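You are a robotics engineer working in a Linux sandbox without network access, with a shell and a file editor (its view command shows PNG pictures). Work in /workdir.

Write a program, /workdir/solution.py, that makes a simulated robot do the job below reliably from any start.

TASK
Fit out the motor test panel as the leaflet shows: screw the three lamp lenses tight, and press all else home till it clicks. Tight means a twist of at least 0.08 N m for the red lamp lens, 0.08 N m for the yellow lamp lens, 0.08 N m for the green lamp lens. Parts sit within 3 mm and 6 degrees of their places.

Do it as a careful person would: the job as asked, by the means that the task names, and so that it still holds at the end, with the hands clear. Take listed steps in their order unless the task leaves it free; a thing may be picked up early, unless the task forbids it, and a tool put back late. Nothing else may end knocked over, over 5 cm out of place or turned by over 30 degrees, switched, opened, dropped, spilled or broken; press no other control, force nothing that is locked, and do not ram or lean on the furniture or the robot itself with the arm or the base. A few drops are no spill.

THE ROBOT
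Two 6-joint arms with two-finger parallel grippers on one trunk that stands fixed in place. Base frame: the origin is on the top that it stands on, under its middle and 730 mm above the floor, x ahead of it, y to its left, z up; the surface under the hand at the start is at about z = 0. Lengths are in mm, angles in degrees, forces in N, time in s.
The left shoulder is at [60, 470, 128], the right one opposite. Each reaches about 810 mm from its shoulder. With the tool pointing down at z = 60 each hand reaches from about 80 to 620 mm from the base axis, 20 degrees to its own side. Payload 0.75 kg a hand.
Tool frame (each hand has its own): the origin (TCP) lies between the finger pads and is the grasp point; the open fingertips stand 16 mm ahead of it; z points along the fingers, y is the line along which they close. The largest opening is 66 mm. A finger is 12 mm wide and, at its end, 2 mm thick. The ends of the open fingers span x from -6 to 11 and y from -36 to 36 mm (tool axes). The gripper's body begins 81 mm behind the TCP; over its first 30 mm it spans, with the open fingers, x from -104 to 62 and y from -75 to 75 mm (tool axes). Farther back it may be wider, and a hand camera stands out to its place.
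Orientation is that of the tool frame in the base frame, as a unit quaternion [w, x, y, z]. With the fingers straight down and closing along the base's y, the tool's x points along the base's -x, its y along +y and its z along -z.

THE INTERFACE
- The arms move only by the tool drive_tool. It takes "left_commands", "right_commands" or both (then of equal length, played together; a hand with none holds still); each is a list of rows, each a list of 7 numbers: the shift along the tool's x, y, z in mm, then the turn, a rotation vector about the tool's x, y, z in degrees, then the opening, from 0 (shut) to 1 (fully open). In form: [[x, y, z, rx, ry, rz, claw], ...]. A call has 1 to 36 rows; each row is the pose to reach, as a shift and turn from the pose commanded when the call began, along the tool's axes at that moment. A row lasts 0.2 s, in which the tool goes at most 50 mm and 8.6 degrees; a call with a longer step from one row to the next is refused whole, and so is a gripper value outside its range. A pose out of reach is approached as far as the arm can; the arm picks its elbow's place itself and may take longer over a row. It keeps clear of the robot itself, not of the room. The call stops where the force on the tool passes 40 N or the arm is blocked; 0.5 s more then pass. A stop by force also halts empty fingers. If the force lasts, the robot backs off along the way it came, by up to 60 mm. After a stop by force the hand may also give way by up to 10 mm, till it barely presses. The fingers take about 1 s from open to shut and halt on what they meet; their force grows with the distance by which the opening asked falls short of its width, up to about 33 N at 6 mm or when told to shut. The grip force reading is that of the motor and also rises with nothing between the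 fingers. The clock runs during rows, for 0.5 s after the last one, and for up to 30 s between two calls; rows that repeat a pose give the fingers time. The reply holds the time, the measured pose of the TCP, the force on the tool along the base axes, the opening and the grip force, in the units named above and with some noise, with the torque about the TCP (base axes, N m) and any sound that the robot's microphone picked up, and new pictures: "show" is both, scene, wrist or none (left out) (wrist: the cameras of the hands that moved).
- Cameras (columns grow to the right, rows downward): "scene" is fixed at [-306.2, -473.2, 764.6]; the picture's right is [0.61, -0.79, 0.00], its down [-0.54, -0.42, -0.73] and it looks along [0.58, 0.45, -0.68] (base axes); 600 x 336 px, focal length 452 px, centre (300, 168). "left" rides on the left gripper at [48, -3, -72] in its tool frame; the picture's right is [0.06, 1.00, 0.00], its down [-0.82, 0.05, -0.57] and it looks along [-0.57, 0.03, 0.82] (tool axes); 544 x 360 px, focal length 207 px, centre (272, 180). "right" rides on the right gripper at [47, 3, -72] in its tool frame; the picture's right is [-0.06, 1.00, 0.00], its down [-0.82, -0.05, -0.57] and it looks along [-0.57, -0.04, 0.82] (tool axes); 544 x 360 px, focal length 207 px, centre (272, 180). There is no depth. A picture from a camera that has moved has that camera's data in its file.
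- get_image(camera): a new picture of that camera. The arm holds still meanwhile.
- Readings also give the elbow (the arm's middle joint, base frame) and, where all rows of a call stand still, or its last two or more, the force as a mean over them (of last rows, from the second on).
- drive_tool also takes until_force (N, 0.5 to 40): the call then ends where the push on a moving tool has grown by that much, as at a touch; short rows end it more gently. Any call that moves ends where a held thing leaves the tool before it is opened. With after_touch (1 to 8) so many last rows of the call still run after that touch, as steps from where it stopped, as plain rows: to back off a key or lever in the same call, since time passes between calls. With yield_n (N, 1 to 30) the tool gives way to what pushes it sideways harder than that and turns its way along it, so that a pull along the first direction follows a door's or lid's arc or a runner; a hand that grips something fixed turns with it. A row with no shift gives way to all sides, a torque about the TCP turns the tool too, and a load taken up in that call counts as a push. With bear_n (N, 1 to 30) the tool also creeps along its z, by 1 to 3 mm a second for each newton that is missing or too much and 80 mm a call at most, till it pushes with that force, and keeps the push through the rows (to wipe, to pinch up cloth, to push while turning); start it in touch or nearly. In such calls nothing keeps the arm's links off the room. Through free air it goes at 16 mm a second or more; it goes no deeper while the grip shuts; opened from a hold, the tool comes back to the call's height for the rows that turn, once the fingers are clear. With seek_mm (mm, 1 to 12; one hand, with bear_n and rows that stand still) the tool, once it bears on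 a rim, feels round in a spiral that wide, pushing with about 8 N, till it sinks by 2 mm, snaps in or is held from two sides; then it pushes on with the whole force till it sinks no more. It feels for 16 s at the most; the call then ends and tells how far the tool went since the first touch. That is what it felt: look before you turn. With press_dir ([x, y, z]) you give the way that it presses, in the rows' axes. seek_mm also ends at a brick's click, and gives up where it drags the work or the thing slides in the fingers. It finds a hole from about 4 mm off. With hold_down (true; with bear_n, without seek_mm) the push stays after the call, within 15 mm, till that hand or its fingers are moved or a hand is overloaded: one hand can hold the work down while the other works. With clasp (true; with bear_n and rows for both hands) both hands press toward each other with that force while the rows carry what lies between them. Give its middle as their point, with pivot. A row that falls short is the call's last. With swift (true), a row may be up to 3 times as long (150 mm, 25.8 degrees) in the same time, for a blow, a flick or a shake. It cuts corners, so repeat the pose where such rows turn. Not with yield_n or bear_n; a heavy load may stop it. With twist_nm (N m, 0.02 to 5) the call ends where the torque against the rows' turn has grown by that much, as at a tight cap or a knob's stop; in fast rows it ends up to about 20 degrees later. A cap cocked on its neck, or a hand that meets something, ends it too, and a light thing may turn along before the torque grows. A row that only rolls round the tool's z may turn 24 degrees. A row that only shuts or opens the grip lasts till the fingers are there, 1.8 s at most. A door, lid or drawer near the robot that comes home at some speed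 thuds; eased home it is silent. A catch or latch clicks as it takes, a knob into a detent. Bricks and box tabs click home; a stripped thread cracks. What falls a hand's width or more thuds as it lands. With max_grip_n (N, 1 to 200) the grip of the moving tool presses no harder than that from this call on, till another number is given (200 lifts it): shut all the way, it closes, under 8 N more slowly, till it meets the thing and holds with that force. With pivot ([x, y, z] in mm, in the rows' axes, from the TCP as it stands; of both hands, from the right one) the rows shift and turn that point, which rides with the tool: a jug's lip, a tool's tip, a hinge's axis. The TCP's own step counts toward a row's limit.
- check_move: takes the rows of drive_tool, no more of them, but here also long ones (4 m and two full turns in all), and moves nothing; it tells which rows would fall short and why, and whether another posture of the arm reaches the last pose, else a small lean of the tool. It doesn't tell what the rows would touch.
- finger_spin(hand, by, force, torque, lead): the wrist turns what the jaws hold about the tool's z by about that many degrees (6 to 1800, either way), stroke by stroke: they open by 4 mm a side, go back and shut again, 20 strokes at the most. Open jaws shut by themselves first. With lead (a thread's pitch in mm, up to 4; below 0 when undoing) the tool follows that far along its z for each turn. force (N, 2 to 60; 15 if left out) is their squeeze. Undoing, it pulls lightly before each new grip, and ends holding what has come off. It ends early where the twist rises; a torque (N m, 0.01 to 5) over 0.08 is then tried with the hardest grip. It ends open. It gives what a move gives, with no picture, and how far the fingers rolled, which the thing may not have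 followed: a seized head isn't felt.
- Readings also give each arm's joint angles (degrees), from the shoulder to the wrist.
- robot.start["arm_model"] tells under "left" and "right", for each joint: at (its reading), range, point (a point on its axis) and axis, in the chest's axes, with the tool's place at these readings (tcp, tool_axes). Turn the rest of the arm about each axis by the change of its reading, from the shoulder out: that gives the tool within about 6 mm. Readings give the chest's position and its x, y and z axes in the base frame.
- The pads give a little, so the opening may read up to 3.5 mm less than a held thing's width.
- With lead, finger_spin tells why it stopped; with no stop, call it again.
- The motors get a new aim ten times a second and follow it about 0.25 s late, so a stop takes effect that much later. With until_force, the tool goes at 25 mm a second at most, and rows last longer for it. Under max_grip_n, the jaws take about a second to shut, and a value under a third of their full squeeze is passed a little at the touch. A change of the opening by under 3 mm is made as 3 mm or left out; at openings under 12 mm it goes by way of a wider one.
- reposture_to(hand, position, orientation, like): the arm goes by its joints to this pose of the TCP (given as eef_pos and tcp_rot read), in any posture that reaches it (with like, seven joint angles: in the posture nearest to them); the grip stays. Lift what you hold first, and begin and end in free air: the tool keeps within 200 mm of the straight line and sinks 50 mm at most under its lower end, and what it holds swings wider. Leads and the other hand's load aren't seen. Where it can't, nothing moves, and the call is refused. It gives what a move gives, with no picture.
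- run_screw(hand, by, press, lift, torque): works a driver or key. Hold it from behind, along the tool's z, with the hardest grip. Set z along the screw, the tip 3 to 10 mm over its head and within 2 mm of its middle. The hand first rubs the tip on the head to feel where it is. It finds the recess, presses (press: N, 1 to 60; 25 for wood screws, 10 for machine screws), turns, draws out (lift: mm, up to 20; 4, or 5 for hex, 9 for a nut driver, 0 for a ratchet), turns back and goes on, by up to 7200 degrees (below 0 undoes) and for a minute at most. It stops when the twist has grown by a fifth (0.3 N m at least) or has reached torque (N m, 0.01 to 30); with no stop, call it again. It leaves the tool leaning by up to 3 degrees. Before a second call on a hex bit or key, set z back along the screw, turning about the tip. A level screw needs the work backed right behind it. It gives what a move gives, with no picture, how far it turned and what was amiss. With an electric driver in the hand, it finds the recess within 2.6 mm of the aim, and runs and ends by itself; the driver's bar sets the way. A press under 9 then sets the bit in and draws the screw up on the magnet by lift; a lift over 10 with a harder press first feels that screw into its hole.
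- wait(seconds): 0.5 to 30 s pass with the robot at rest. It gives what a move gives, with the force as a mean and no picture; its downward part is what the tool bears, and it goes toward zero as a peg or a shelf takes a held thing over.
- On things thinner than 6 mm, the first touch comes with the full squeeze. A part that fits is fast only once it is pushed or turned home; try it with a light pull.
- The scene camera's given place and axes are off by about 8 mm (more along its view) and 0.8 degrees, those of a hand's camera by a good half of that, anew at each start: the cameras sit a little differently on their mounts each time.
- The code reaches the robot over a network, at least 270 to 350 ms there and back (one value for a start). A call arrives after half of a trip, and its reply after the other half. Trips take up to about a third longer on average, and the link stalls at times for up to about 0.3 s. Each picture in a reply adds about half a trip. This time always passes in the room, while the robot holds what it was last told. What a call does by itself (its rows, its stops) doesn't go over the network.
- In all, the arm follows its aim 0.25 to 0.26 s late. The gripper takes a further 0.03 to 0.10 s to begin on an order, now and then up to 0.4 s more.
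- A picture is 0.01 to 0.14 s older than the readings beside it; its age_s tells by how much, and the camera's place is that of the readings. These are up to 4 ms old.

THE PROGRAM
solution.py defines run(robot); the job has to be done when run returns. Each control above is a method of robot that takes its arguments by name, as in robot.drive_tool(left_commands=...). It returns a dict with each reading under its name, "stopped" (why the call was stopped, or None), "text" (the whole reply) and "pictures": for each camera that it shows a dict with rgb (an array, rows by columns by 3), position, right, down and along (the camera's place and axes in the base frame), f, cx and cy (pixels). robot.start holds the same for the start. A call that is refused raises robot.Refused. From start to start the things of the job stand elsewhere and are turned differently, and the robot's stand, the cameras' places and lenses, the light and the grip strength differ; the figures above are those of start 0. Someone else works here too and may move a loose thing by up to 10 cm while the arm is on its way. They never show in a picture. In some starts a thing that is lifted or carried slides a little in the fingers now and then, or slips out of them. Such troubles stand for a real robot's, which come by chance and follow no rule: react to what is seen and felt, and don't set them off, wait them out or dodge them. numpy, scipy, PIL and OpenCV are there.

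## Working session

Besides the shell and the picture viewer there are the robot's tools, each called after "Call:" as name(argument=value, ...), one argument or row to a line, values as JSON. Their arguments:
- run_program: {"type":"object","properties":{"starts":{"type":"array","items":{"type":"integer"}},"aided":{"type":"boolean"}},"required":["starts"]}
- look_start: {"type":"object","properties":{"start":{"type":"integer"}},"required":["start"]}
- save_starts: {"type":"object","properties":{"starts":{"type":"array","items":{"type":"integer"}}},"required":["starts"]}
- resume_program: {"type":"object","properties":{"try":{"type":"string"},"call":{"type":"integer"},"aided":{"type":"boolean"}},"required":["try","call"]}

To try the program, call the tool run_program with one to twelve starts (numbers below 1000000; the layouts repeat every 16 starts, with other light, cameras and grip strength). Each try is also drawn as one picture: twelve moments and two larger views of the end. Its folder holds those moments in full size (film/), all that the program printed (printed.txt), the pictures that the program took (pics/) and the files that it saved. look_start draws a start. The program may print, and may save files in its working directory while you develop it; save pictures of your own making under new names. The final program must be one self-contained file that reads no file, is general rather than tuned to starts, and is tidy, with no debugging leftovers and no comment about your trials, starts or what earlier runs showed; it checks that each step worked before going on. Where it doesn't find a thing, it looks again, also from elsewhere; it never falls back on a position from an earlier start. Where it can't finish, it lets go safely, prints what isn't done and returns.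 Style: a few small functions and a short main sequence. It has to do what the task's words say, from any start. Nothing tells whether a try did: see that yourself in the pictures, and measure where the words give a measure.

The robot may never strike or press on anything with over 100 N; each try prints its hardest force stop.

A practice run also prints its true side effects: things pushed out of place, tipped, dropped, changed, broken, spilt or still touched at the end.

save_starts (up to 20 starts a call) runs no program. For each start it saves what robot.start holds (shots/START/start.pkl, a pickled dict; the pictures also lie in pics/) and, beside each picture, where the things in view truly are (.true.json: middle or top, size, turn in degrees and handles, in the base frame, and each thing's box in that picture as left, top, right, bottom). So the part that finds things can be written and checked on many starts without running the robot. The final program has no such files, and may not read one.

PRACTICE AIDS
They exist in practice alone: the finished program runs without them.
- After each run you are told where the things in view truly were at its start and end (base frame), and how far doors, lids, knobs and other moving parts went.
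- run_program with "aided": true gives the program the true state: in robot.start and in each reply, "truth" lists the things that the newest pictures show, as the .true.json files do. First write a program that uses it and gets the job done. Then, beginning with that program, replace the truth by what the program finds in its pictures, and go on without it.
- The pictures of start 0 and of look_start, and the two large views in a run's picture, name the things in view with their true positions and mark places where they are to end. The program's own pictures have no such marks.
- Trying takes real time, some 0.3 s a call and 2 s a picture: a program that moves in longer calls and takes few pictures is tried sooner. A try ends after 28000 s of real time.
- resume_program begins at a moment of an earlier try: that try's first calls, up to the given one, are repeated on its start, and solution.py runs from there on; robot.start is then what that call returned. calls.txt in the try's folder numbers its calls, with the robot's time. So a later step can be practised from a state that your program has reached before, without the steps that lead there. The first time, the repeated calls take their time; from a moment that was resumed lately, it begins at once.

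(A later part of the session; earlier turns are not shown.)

Call:
run_program(
  starts=[120,121,122,123,124,125,126,127,128,129],
)

```text
start 120: the program ran to its end; ended at 1347 s after 570 calls; force stops 1, the hardest at 40 N; side effects: none; picture: runs/018_start120/film.png
truly, at the start (base frame, mm): cartridge fuse middle [265.0, 352.0, 19.0], turned -87.0 degrees; cartridge fuse middle [326.0, 307.0, 16.0], turned 127.0 degrees; fuse cover middle [446.0, 390.0, 29.0], turned -20.0 degrees; black capacitor middle [421.0, 250.0, 27.0], turned -173.0 degrees; white capacitor middle [331.0, 558.0, 15.0], turned -79.0 degrees; link plug middle [430.0, -180.0, 16.0], turned -9.0 degrees; link plug middle [373.0, -272.0, 16.0], turned -126.0 degrees; link plug middle [243.0, -235.0, 16.0], turned 91.0 degrees; orange relay middle [441.0, -324.0, 26.0], turned -4.0 degrees; blue timer middle [301.0, -235.0, 26.0], turned -40.0 degrees; red lamp lens middle [343.0, -118.0, 17.0], turned 171.0 degrees; yellow lamp lens middle [433.0, -262.0, 22.0], turned -61.0 degrees; green lamp lens middle [206.0, -169.0, 13.0], turned 3.0 degrees; relay board middle [335.0, -245.0, 10.0], turned -90.0 degrees; test panel middle [330.0, 50.0, 26.0], turned -90.0 degrees; test panel leaflet middle [602.0, -51.0, 133.0], turned -88.0 degrees
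truly, at the end (base frame, mm): cartridge fuse middle [329.0, 160.0, 48.0], turned 90.0 degrees; cartridge fuse middle [329.0, 124.0, 48.0], turned -90.0 degrees; cartridge fuse middle [329.0, 88.0, 48.0], turned 90.0 degrees; fuse cover middle [330.0, 124.0, 54.0], turned -90.0 degrees; black capacitor middle [401.0, 156.0, 63.0], turned 117.0 degrees; white capacitor middle [402.0, 95.0, 58.0], turned 20.0 degrees; link plug middle [330.0, -20.0, 49.0], turned -91.0 degrees; link plug middle [330.0, -55.0, 49.0], turned -91.0 degrees; link plug middle [330.0, 15.0, 49.0], turned -90.0 degrees; orange relay middle [402.0, 14.0, 62.0], turned -90.0 degrees; blue timer middle [402.0, -50.0, 63.0], turned -90.0 degrees; yellow lamp lens middle [258.0, 50.0, 50.0], turned -20.0 degrees; green lamp lens middle [258.0, -25.0, 50.0], turned 36.0 degrees; fuse board middle [320.0, 351.0, 12.0], turned -86.0 degrees; relay board middle [334.0, -245.0, 10.0], turned -90.0 degrees
the left hand was stopped: stopped in row 5 (left hand): the held thing left the tool; the commanded pose is now the measured one; trying again
All parts are home and the lenses are tight.

start 121: the program ran to its end; ended at 1384 s after 550 calls; force stops 2, the hardest at 40 N; side effects: none; picture: runs/018_start121/film.png
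truly, at the start (base frame, mm): cartridge fuse middle [279.0, 156.0, 16.0], turned 39.0 degrees; cartridge fuse middle [407.0, 222.0, 7.0], turned 178.0 degrees; fuse cover middle [341.0, 376.0, 31.0], turned -114.0 degrees; black capacitor middle [171.0, 333.0, 27.0], turned 150.0 degrees; white capacitor middle [319.0, 219.0, 24.0], turned -150.0 degrees; link plug middle [388.0, -211.0, 7.0], turned 95.0 degrees; link plug middle [216.0, -487.0, 12.0], turned -111.0 degrees; link plug middle [341.0, -233.0, 12.0], turned 90.0 degrees; orange relay middle [395.0, -433.0, 26.0], turned 17.0 degrees; blue timer middle [302.0, -499.0, 21.0], turned -68.0 degrees; red lamp lens middle [384.0, -369.0, 22.0], turned -176.0 degrees; yellow lamp lens middle [168.0, -262.0, 17.0], turned -76.0 degrees; green lamp lens middle [330.0, -397.0, 22.0], turned 162.0 degrees; test panel middle [280.0, -50.0, 26.0], turned -90.0 degrees; fuse board middle [276.0, 262.0, 12.0], turned -88.0 degrees; relay board middle [291.0, -358.0, 10.0], turned -90.0 degrees
truly, at the end (base frame, mm): cartridge fuse middle [280.0, -12.0, 49.0], turned -90.0 degrees; cartridge fuse middle [280.0, 60.0, 48.0], turned 90.0 degrees; cartridge fuse middle [280.0, 24.0, 48.0], turned 90.0 degrees; fuse cover middle [280.0, 24.0, 54.0], turned 90.0 degrees; black capacitor middle [352.0, 55.0, 62.0], turned 88.0 degrees; white capacitor middle [352.0, -5.0, 58.0], turned 171.0 degrees; link plug middle [280.0, -120.0, 49.0], turned -90.0 degrees; link plug middle [280.0, -155.0, 49.0], turned -90.0 degrees; orange relay middle [352.0, -85.0, 61.0], turned -90.0 degrees; blue timer middle [352.0, -150.0, 63.0], turned -90.0 degrees; red lamp lens middle [208.0, 25.0, 50.0], turned -113.0 degrees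; yellow lamp lens middle [208.0, -50.0, 50.0], turned 146.0 degrees; green lamp lens middle [208.0, -125.0, 50.0], turned -117.0 degrees; relay board middle [289.0, -358.0, 10.0], turned -90.0 degrees; fuse board middle [276.0, 262.0, 12.0], turned -88.0 degrees
the right hand was stopped: stopped in row 3 (right hand): the force on the tool passed its limit at 40 N (the readings are from after the stop); the commanded pose is now the measured one; trying again
All parts are home and the lenses are tight.

start 122: the program ran to its end; ended at 1496 s after 604 calls; force stops 2, the hardest at 40 N; side effects: none; picture: runs/018_start122/film.png
truly, at the start (base frame, mm): cartridge fuse middle [253.0, 438.0, 16.0], turned -95.0 degrees; cartridge fuse middle [219.0, 505.0, 16.0], turned -169.0 degrees; cartridge fuse middle [435.0, 574.0, 7.0], turned 32.0 degrees; fuse cover middle [355.0, 511.0, 31.0], turned -65.0 degrees; black capacitor middle [394.0, 363.0, 27.0], turned 158.0 degrees; white capacitor middle [197.0, 645.0, 15.0], turned -46.0 degrees; link plug middle [365.0, -259.0, 16.0], turned -105.0 degrees; link plug middle [324.0, -94.0, 16.0], turned 168.0 degrees; link plug middle [430.0, -135.0, 16.0], turned -61.0 degrees; orange relay middle [250.0, -215.0, 26.0], turned 2.0 degrees; blue timer middle [475.0, -192.0, 17.0], turned -109.0 degrees; red lamp lens middle [403.0, -15.0, 17.0], turned -89.0 degrees; yellow lamp lens middle [517.0, -40.0, 13.0], turned 96.0 degrees; relay board middle [335.0, -145.0, 10.0], turned -90.0 degrees; fuse board middle [315.0, 457.0, 12.0], turned -86.0 degrees; test panel middle [330.0, 150.0, 26.0], turned -90.0 degrees
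truly, at the end (base frame, mm): cartridge fuse middle [330.0, 260.0, 48.0], turned -90.0 degrees; cartridge fuse middle [329.0, 224.0, 48.0], turned 90.0 degrees; cartridge fuse middle [329.0, 188.0, 48.0], turned -90.0 degrees; fuse cover middle [330.0, 224.0, 54.0], turned -90.0 degrees; black capacitor middle [402.0, 255.0, 62.0], turned 100.0 degrees; white capacitor middle [402.0, 195.0, 58.0], turned -165.0 degrees; link plug middle [330.0, 45.0, 49.0], turned -90.0 degrees; link plug middle [330.0, 115.0, 49.0], turned -90.0 degrees; link plug middle [330.0, 80.0, 49.0], turned -90.0 degrees; orange relay middle [402.0, 114.0, 62.0], turned -90.0 degrees; blue timer middle [402.0, 49.0, 63.0], turned -90.0 degrees; red lamp lens middle [258.0, 225.0, 50.0], turned 149.0 degrees; yellow lamp lens middle [258.0, 150.0, 50.0], turned -11.0 degrees; green lamp lens middle [258.0, 75.0, 50.0], turned 92.0 degrees; fuse board middle [315.0, 457.0, 12.0], turned -86.0 degrees; test panel middle [330.0, 150.0, 26.0], turned -90.0 degrees
the link plug does not go in; trying again
the link plug could only be put back; trying again
All parts are home and the lenses are tight.

start 123: the program ran to its end; ended at 1363 s after 571 calls; force stops 0; side effects: none; picture: runs/018_start123/film.png
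truly, at the start (base frame, mm): cartridge fuse middle [288.0, 499.0, 7.0], turned -49.0 degrees; cartridge fuse middle [344.0, 398.0, 16.0], turned 176.0 degrees; cartridge fuse middle [233.0, 250.0, 16.0], turned 20.0 degrees; fuse cover middle [459.0, 408.0, 29.0], turned -139.0 degrees; black capacitor middle [514.0, 266.0, 18.0], turned 158.0 degrees; white capacitor middle [252.0, 429.0, 24.0], turned -1.0 degrees; link plug middle [338.0, -154.0, 16.0], turned 132.0 degrees; link plug middle [265.0, -372.0, 9.0], turned -90.0 degrees; link plug middle [310.0, -120.0, 9.0], turned 87.0 degrees; orange relay middle [255.0, -291.0, 26.0], turned -13.0 degrees; blue timer middle [435.0, -290.0, 26.0], turned -56.0 degrees; red lamp lens middle [254.0, -113.0, 13.0], turned 179.0 degrees; green lamp lens middle [146.0, -172.0, 13.0], turned 106.0 degrees; test panel middle [330.0, 50.0, 26.0], turned -90.0 degrees; fuse board middle [329.0, 341.0, 12.0], turned -93.0 degrees; relay board middle [335.0, -245.0, 10.0], turned -90.0 degrees
truly, at the end (base frame, mm): cartridge fuse middle [329.0, 88.0, 48.0], turned -91.0 degrees; cartridge fuse middle [329.0, 124.0, 48.0], turned 90.0 degrees; cartridge fuse middle [330.0, 160.0, 49.0], turned -90.0 degrees; fuse cover middle [330.0, 124.0, 54.0], turned 90.0 degrees; black capacitor middle [402.0, 155.0, 63.0], turned -34.0 degrees; white capacitor middle [402.0, 95.0, 58.0], turned -179.0 degrees; link plug middle [330.0, -20.0, 49.0], turned -90.0 degrees; link plug middle [330.0, 15.0, 49.0], turned -90.0 degrees; link plug middle [330.0, -55.0, 49.0], turned -89.0 degrees; orange relay middle [402.0, 15.0, 61.0], turned -90.0 degrees; blue timer middle [402.0, -50.0, 63.0], turned -90.0 degrees; red lamp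 lens middle [258.0, 125.0, 50.0], turned 36.0 degrees; yellow lamp lens middle [258.0, 50.0, 50.0], turned -22.0 degrees; green lamp lens middle [258.0, -25.0, 50.0], turned -150.0 degrees; fuse board middle [329.0, 341.0, 12.0], turned -93.0 degrees; relay board middle [334.0, -245.0, 10.0], turned -90.0 degrees
All parts are home and the lenses are tight.

start 124: the program ran to its end; ended at 1562 s after 660 calls; force stops 0; side effects: none; picture: runs/018_start124/film.png
truly, at the start (base frame, mm): cartridge fuse middle [226.0, 287.0, 16.0], turned 89.0 degrees; cartridge fuse middle [411.0, 152.0, 7.0], turned 79.0 degrees; cartridge fuse middle [405.0, 285.0, 16.0], turned -156.0 degrees; fuse cover middle [445.0, 422.0, 27.0], turned -67.0 degrees; black capacitor middle [233.0, 347.0, 27.0], turned 156.0 degrees; white capacitor middle [229.0, 213.0, 24.0], turned 73.0 degrees; link plug middle [381.0, -161.0, 11.0], turned 90.0 degrees; link plug middle [326.0, -199.0, 16.0], turned 107.0 degrees; link plug middle [217.0, -303.0, 9.0], turned 174.0 degrees; orange relay middle [245.0, -205.0, 26.0], turned 80.0 degrees; blue timer middle [476.0, -324.0, 17.0], turned -97.0 degrees; red lamp lens middle [285.0, -401.0, 22.0], turned -154.0 degrees; yellow lamp lens middle [233.0, -457.0, 12.0], turned 168.0 degrees; green lamp lens middle [355.0, -295.0, 22.0], turned 87.0 degrees; test panel middle [330.0, 0.0, 26.0], turned -90.0 degrees; relay board middle [335.0, -295.0, 10.0], turned -90.0 degrees
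truly, at the end (base frame, mm): cartridge fuse middle [330.0, 38.0, 48.0], turned 90.0 degrees; cartridge fuse middle [330.0, 110.0, 48.0], turned 90.0 degrees; cartridge fuse middle [330.0, 74.0, 48.0], turned 90.0 degrees; fuse cover middle [330.0, 74.0, 54.0], turned -90.0 degrees; black capacitor middle [402.0, 106.0, 63.0], turned 118.0 degrees; white capacitor middle [402.0, 45.0, 58.0], turned -145.0 degrees; link plug middle [330.0, -105.0, 49.0], turned -90.0 degrees; link plug middle [330.0, -70.0, 49.0], turned -90.0 degrees; link plug middle [330.0, -35.0, 49.0], turned -91.0 degrees; orange relay middle [402.0, -35.0, 62.0], turned -90.0 degrees; blue timer middle [402.0, -100.0, 63.0], turned -90.0 degrees; red lamp lens middle [258.0, 75.0, 50.0], turned -103.0 degrees; yellow lamp lens middle [258.0, 0.0, 50.0], turned 3.0 degrees; green lamp lens middle [258.0, -75.0, 50.0], turned 89.0 degrees; fuse board middle [335.0, 295.0, 12.0], turned -90.0 degrees; relay board middle [335.0, -295.0, 10.0], turned -90.0 degrees
the white capacitor came up askew; trying again
the fuse is not in its socket; trying again
All parts are home and the lenses are tight.

start 125: the program ran to its end; ended at 1469 s after 623 calls; force stops 0; side effects: none; picture: runs/018_start125/film.png
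truly, at the start (base frame, mm): cartridge fuse middle [313.0, 479.0, 7.0], turned -74.0 degrees; cartridge fuse middle [155.0, 230.0, 12.0], turned -85.0 degrees; cartridge fuse middle [267.0, 233.0, 16.0], turned 145.0 degrees; fuse cover middle [345.0, 390.0, 31.0], turned -90.0 degrees; black capacitor middle [92.0, 319.0, 18.0], turned -29.0 degrees; white capacitor middle [455.0, 275.0, 15.0], turned -149.0 degrees; link plug middle [180.0, -386.0, 7.0], turned 100.0 degrees; link plug middle [269.0, -182.0, 16.0], turned -73.0 degrees; link plug middle [294.0, -264.0, 16.0], turned 152.0 degrees; orange relay middle [387.0, -118.0, 17.0], turned 80.0 degrees; blue timer middle [161.0, -214.0, 24.0], turned 177.0 degrees; red lamp lens middle [363.0, -449.0, 13.0], turned 175.0 degrees; yellow lamp lens middle [175.0, -274.0, 22.0], turned -55.0 degrees; green lamp lens middle [402.0, -277.0, 17.0], turned 77.0 degrees; test panel middle [280.0, 50.0, 26.0], turned -90.0 degrees; fuse board middle [285.0, 345.0, 12.0], turned -90.0 degrees
truly, at the end (base frame, mm): cartridge fuse middle [279.0, 160.0, 48.0], turned -90.0 degrees; cartridge fuse middle [280.0, 88.0, 48.0], turned -90.0 degrees; cartridge fuse middle [279.0, 124.0, 48.0], turned -90.0 degrees; fuse cover middle [280.0, 124.0, 54.0], turned -90.0 degrees; black capacitor middle [350.0, 155.0, 63.0], turned 32.0 degrees; white capacitor middle [352.0, 94.0, 58.0], turned -34.0 degrees; link plug middle [279.0, -55.0, 49.0], turned -90.0 degrees; link plug middle [279.0, -20.0, 49.0], turned -90.0 degrees; link plug middle [279.0, 15.0, 49.0], turned -90.0 degrees; orange relay middle [351.0, 14.0, 61.0], turned -90.0 degrees; blue timer middle [351.0, -51.0, 64.0], turned -90.0 degrees;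 red lamp lens middle [208.0, 125.0, 50.0], turned 106.0 degrees; yellow lamp lens middle [208.0, 50.0, 50.0], turned -49.0 degrees; green lamp lens middle [207.0, -25.0, 50.0], turned 131.0 degrees; fuse board middle [285.0, 345.0, 12.0], turned -90.0 degrees; relay board middle [280.0, -250.0, 10.0], turned -93.0 degrees
the right hand was stopped: a pose is out of reach; trying again
the right hand was stopped: a pose is out of reach; trying again
the right hand was stopped: a pose is out of reach; trying again
the right hand was stopped: a pose is out of reach; trying again
the right hand was stopped: a pose is out of reach; trying again
the right hand was stopped: a pose is out of reach; trying again
All parts are home and the lenses are tight.

start 126: the program ran to its end; ended at 1461 s after 659 calls; force stops 1, the hardest at 40 N; side effects: none; picture: runs/018_start126/film.png
truly, at the start (base frame, mm): cartridge fuse middle [297.0, 287.0, 16.0], turned -167.0 degrees; cartridge fuse middle [253.0, 489.0, 16.0], turned -155.0 degrees; cartridge fuse middle [243.0, 325.0, 16.0], turned 151.0 degrees; fuse cover middle [442.0, 407.0, 31.0], turned 172.0 degrees; black capacitor middle [390.0, 484.0, 27.0], turned -68.0 degrees; white capacitor middle [333.0, 486.0, 24.0], turned -27.0 degrees; link plug middle [250.0, -253.0, 16.0], turned -83.0 degrees; link plug middle [458.0, -153.0, 9.0], turned 21.0 degrees; link plug middle [202.0, -303.0, 15.0], turned -163.0 degrees; orange relay middle [475.0, -297.0, 21.0], turned -31.0 degrees; blue timer middle [465.0, -208.0, 22.0], turned 0.0 degrees; red lamp lens middle [209.0, -78.0, 13.0], turned 1.0 degrees; yellow lamp lens middle [354.0, -150.0, 22.0], turned -149.0 degrees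; green lamp lens middle [332.0, -225.0, 22.0], turned -99.0 degrees; relay board middle [335.0, -195.0, 10.0], turned -90.0 degrees; test panel middle [330.0, 100.0, 26.0], turned -90.0 degrees
truly, at the end (base frame, mm): cartridge fuse middle [330.0, 210.0, 48.0], turned 90.0 degrees; cartridge fuse middle [331.0, 174.0, 48.0], turned -90.0 degrees; cartridge fuse middle [330.0, 138.0, 49.0], turned -90.0 degrees; fuse cover middle [330.0, 174.0, 54.0], turned 90.0 degrees; black capacitor middle [402.0, 205.0, 63.0], turned -91.0 degrees; white capacitor middle [402.0, 145.0, 58.0], turned 169.0 degrees; link plug middle [330.0, 65.0, 49.0], turned -89.0 degrees; link plug middle [330.0, 30.0, 49.0], turned -90.0 degrees; link plug middle [330.0, -5.0, 49.0], turned -90.0 degrees; orange relay middle [402.0, 65.0, 61.0], turned -90.0 degrees; blue timer middle [402.0, -1.0, 63.0], turned -90.0 degrees; red lamp lens middle [258.0, 175.0, 50.0], turned 12.0 degrees; yellow lamp lens middle [258.0, 100.0, 50.0], turned -117.0 degrees; green lamp lens middle [258.0, 25.0, 50.0], turned -116.0 degrees; fuse board middle [347.0, 392.0, 12.0], turned -91.0 degrees; relay board middle [335.0, -195.0, 10.0], turned -90.0 degrees
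All parts are home and the lenses are tight.

start 127: the program ran to its end; ended at 1311 s after 564 calls; force stops 1, the hardest at 40 N; side effects: none; picture: runs/018_start127/film.png
truly, at the start (base frame, mm): cartridge fuse middle [325.0, 304.0, 16.0], turned -170.0 degrees; cartridge fuse middle [197.0, 302.0, 7.0], turned 123.0 degrees; cartridge fuse middle [215.0, 355.0, 13.0], turned -75.0 degrees; fuse cover middle [460.0, 381.0, 29.0], turned -1.0 degrees; black capacitor middle [279.0, 375.0, 27.0], turned -163.0 degrees; white capacitor middle [497.0, 319.0, 15.0], turned 9.0 degrees; link plug middle [359.0, -227.0, 16.0], turned 130.0 degrees; link plug middle [399.0, -332.0, 16.0], turned -96.0 degrees; link plug middle [456.0, -333.0, 9.0], turned -7.0 degrees; orange relay middle [319.0, -315.0, 26.0], turned -100.0 degrees; blue timer middle [240.0, -205.0, 26.0], turned 85.0 degrees; red lamp lens middle [234.0, -370.0, 22.0], turned -70.0 degrees; green lamp lens middle [303.0, -226.0, 22.0], turned 141.0 degrees; test panel middle [330.0, 0.0, 26.0], turned -90.0 degrees; fuse board middle [335.0, 303.0, 12.0], turned -90.0 degrees; relay board middle [335.0, -295.0, 10.0], turned -90.0 degrees
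truly, at the end (base frame, mm): cartridge fuse middle [330.0, 110.0, 48.0], turned 90.0 degrees; cartridge fuse middle [329.0, 38.0, 48.0], turned 90.0 degrees; cartridge fuse middle [330.0, 74.0, 49.0], turned -90.0 degrees; fuse cover middle [330.0, 74.0, 54.0], turned -90.0 degrees; black capacitor middle [402.0, 105.0, 62.0], turned 53.0 degrees; white capacitor middle [402.0, 45.0, 58.0], turned 45.0 degrees; link plug middle [330.0, -70.0, 49.0], turned -90.0 degrees; link plug middle [330.0, -35.0, 49.0], turned -91.0 degrees; link plug middle [330.0, -105.0, 49.0], turned -90.0 degrees; orange relay middle [402.0, -35.0, 61.0], turned -90.0 degrees; blue timer middle [402.0, -100.0, 63.0], turned -90.0 degrees; red lamp lens middle [258.0, 75.0, 50.0], turned -4.0 degrees; yellow lamp lens middle [258.0, 0.0, 50.0], turned -82.0 degrees; green lamp lens middle [258.0, -75.0, 50.0], turned -168.0 degrees; fuse board middle [335.0, 303.0, 12.0], turned -90.0 degrees; relay board middle [335.0, -295.0, 10.0], turned -90.0 degrees
All parts are home and the lenses are tight.

start 128: the program ran to its end; ended at 1413 s after 573 calls; force stops 0; side effects: none; picture: runs/018_start128/film.png
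truly, at the start (base frame, mm): cartridge fuse middle [344.0, 235.0, 16.0], turned 83.0 degrees; cartridge fuse middle [148.0, 327.0, 7.0], turned 131.0 degrees; cartridge fuse middle [187.0, 240.0, 16.0], turned -121.0 degrees; fuse cover middle [353.0, 449.0, 31.0], turned -66.0 degrees; black capacitor middle [371.0, 285.0, 27.0], turned 117.0 degrees; white capacitor middle [239.0, 378.0, 24.0], turned -97.0 degrees; link plug middle [282.0, -387.0, 7.0], turned 142.0 degrees; link plug middle [223.0, -183.0, 16.0], turned -107.0 degrees; link plug middle [186.0, -238.0, 16.0], turned 98.0 degrees; orange relay middle [189.0, -327.0, 26.0], turned -92.0 degrees; blue timer middle [389.0, -355.0, 26.0], turned -57.0 degrees; red lamp lens middle [275.0, -183.0, 22.0], turned 16.0 degrees; yellow lamp lens middle [321.0, -104.0, 13.0], turned -2.0 degrees; green lamp lens middle [217.0, -379.0, 13.0], turned 146.0 degrees; test panel middle [280.0, 50.0, 26.0], turned -90.0 degrees; relay board middle [285.0, -245.0, 10.0], turned -90.0 degrees
truly, at the end (base frame, mm): cartridge fuse middle [279.0, 124.0, 48.0], turned -90.0 degrees; cartridge fuse middle [279.0, 160.0, 48.0], turned 90.0 degrees; cartridge fuse middle [279.0, 88.0, 48.0], turned 90.0 degrees; fuse cover middle [280.0, 124.0, 54.0], turned -90.0 degrees; black capacitor middle [352.0, 154.0, 62.0], turned -92.0 degrees; white capacitor middle [352.0, 95.0, 58.0], turned -179.0 degrees; link plug middle [280.0, -55.0, 49.0], turned -91.0 degrees; link plug middle [280.0, -20.0, 49.0], turned -89.0 degrees; link plug middle [280.0, 15.0, 49.0], turned -90.0 degrees; orange relay middle [352.0, 15.0, 61.0], turned -90.0 degrees; blue timer middle [352.0, -50.0, 63.0], turned -90.0 degrees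; red lamp lens middle [208.0, 125.0, 50.0], turned 21.0 degrees; yellow lamp lens middle [208.0, 50.0, 50.0], turned -178.0 degrees; green lamp lens middle [208.0, -25.0, 50.0], turned 132.0 degrees; fuse board middle [285.0, 345.0, 12.0], turned -90.0 degrees; relay board middle [285.0, -245.0, 10.0], turned -90.0 degrees
All parts are home and the lenses are tight.

start 129: the program ran to its end; ended at 1398 s after 593 calls; force stops 1, the hardest at 40 N; side effects: none; picture: runs/018_start129/film.png
truly, at the start (base frame, mm): cartridge fuse middle [234.0, 204.0, 16.0], turned 6.0 degrees; cartridge fuse middle [160.0, 192.0, 7.0], turned -164.0 degrees; cartridge fuse middle [211.0, 405.0, 16.0], turned 48.0 degrees; fuse cover middle [404.0, 416.0, 27.0], turned -135.0 degrees; black capacitor middle [314.0, 202.0, 27.0], turned 110.0 degrees; white capacitor middle [285.0, 405.0, 24.0], turned 87.0 degrees; link plug middle [153.0, -328.0, 7.0], turned 167.0 degrees; link plug middle [166.0, -201.0, 9.0], turned -180.0 degrees; link plug middle [277.0, -353.0, 26.0], turned 137.0 degrees; orange relay middle [353.0, -432.0, 17.0], turned -11.0 degrees; blue timer middle [277.0, -235.0, 26.0], turned 155.0 degrees; red lamp lens middle [210.0, -364.0, 22.0], turned -2.0 degrees; yellow lamp lens middle [412.0, -202.0, 13.0], turned 17.0 degrees; green lamp lens middle [410.0, -424.0, 13.0], turned -174.0 degrees; test panel middle [280.0, 0.0, 26.0], turned -90.0 degrees; relay board middle [285.0, -295.0, 10.0], turned -90.0 degrees
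truly, at the end (base frame, mm): cartridge fuse middle [278.0, 110.0, 48.0], turned -90.0 degrees; cartridge fuse middle [279.0, 74.0, 48.0], turned 90.0 degrees; cartridge fuse middle [278.0, 38.0, 48.0], turned -90.0 degrees; fuse cover middle [279.0, 74.0, 54.0], turned 90.0 degrees; black capacitor middle [351.0, 105.0, 62.0], turned 100.0 degrees; white capacitor middle [351.0, 45.0, 58.0], turned 114.0 degrees; link plug middle [280.0, -105.0, 49.0], turned -89.0 degrees; link plug middle [280.0, -70.0, 49.0], turned -89.0 degrees; link plug middle [279.0, -35.0, 49.0], turned -88.0 degrees; orange relay middle [351.0, -36.0, 62.0], turned -90.0 degrees; blue timer middle [352.0, -100.0, 63.0], turned -90.0 degrees; red lamp lens middle [207.0, 74.0, 50.0], turned 54.0 degrees; yellow lamp lens middle [207.0, -1.0, 50.0], turned 78.0 degrees; green lamp lens middle [208.0, -76.0, 50.0], turned -115.0 degrees; relay board middle [285.0, -295.0, 10.0], turned -90.0 degrees; fuse board middle [288.0, 296.0, 12.0], turned -93.0 degrees
the fuse is not in its socket; trying again
the grip on the red lamp lens missed; trying again
the red lamp lens is not where it was; trying again
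the right hand was stopped: stopped in row 5 (right hand): the force on the tool passed its limit at 40 N (the readings are from after the stop); the commanded pose is now the measured one; trying again
All parts are home and the lenses are tight.
```

```bash
cd /workdir; md5sum solution.py; ls runs | tail -15; ls runs/018_start120 runs/018_start120/film; ls runs/018_start120/pics | tail -8
```

```text
8ea1dd9964459e0b308d603060c74cc4  solution.py
017_start111
017_start115
017_start117
017_start118
017_start119
018_start120
018_start121
018_start122
018_start123
018_start124
018_start125
018_start126
018_start127
018_start128
018_start129
runs/018_start120:
calls.txt
film
film.png
pics
printed.txt
solution.py

runs/018_start120/film:
00_0s.png
01_45s.png
02_84s.png
03_160s.png
04_227s.png
05_322s.png
06_447s.png
07_624s.png
08_854s.png
09_1003s.png
10_1173s.png
11_1347s.png
599_right.json
599_right.png
600_right.json
600_right.png
620_right.json
620_right.png
621_right.json
621_right.png
```

View /workdir/runs/018_start120/film.png

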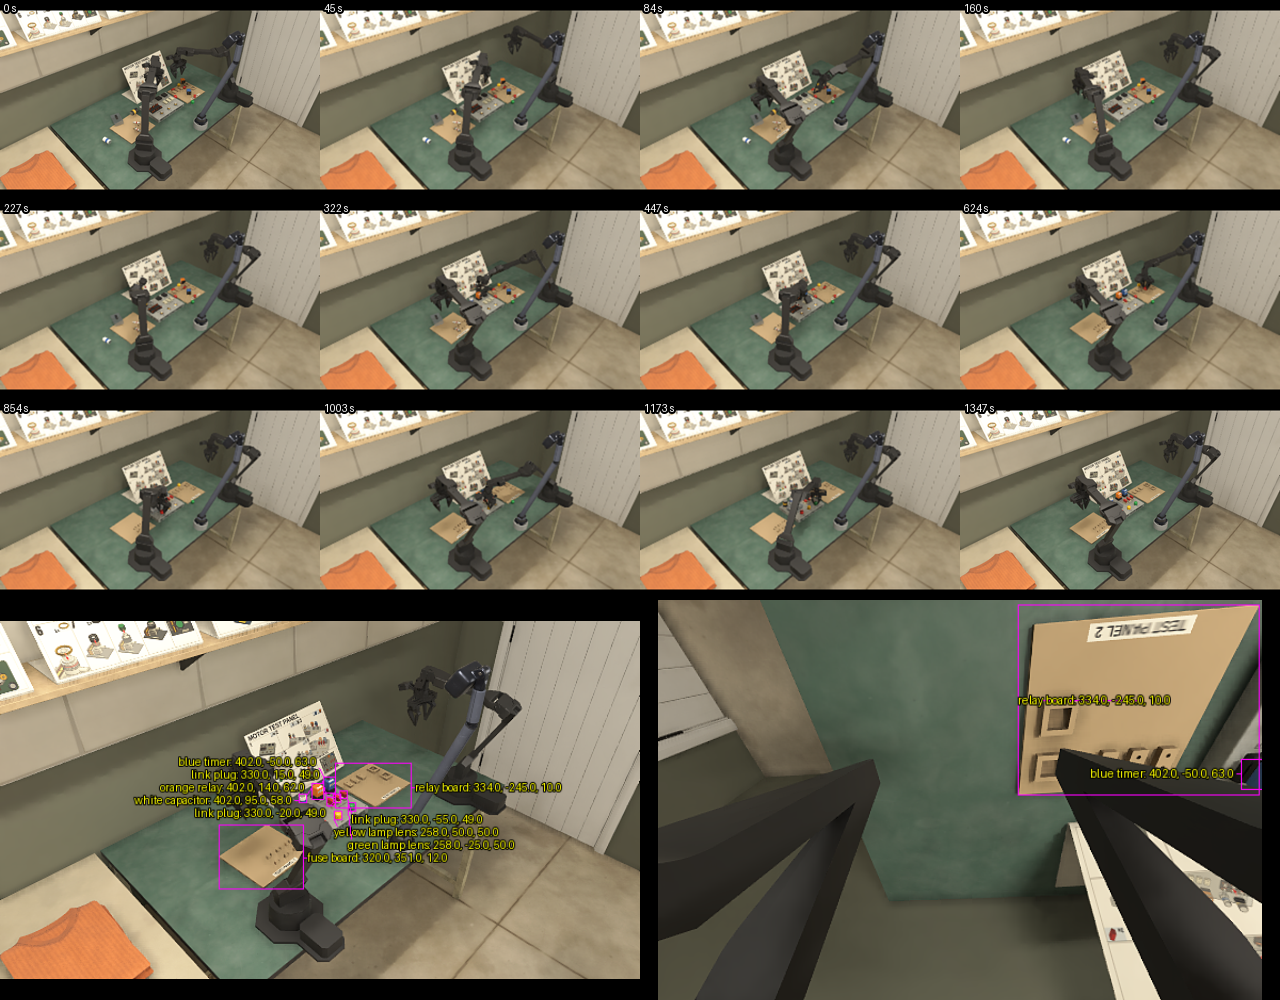

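```bash
cd /workdir; ls runs/018_start120/pics | tail -30; tail -15 runs/018_start120/calls.txt | cut -c1-200; cat runs/018_start120/printed.txt | tail -20; echo; ls runs/018_start121/pics | tail -16; cat runs/018_start121/printed.txt | tail
```

```text
586_right.json
586_right.png
587_right.json
587_right.png
588_right.json
588_right.png
589_right.json
589_right.png
591_left.json
591_left.png
592_left.json
592_left.png
594_right.json
594_right.png
595_right.json
595_right.png
596_right.json
596_right.png
597_right.json
597_right.png
598_right.json
598_right.png
599_right.json
599_right.png
600_right.json
600_right.png
620_right.json
620_right.png
621_right.json
621_right.png
556 1316.5 s drive_tool
557 1318.3 s drive_tool
558 1319.7 s drive_tool
559 1321.3 s drive_tool
560 1323.3 s drive_tool
561 1324.4 s reposture_to
562 1328.6 s drive_tool
563 1329.6 s reposture_to
564 1333.6 s drive_tool
565 1336.3 s drive_tool
566 1338.0 s wait
567 1339.3 s wait
568 1340.6 s wait
569 1341.9 s wait
570 1346.7 s drive_tool
the left hand was stopped: stopped in row 5 (left hand): the held thing left the tool; the commanded pose is now the measured one; trying again
All parts are home and the lenses are tight.

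595_right.json
595_right.png
597_right.json
597_right.png
598_right.json
598_right.png
599_right.json
599_right.png
600_right.json
600_right.png
601_right.json
601_right.png
602_right.json
602_right.png
603_right.json
603_right.png
the right hand was stopped: stopped in row 3 (right hand): the force on the tool passed its limit at 40 N (the readings are from after the stop); the commanded pose is now the measured one; trying again
All parts are home and the lenses are tight.
```

```bash
cd /workdir; python3 - <<'E'
from PIL import Image
import glob,os
for s in (120,121):
    fs=sorted(glob.glob(f'runs/018_start{s}/pics/*.png'))[-12:]
    W=Image.new('RGB',(544*3,360*4))
    from PIL import ImageDraw
    for i,f in enumerate(fs):
        im=Image.open(f).convert('RGB').resize((544,360))
        ImageDraw.Draw(im).text((4,4),os.path.basename(f),fill=(255,255,0))
        W.paste(im,(544*(i%3),360*(i//3)))
    W.save(f'/tmp/end_{s}.png')
E
```

```text
(no output)
```

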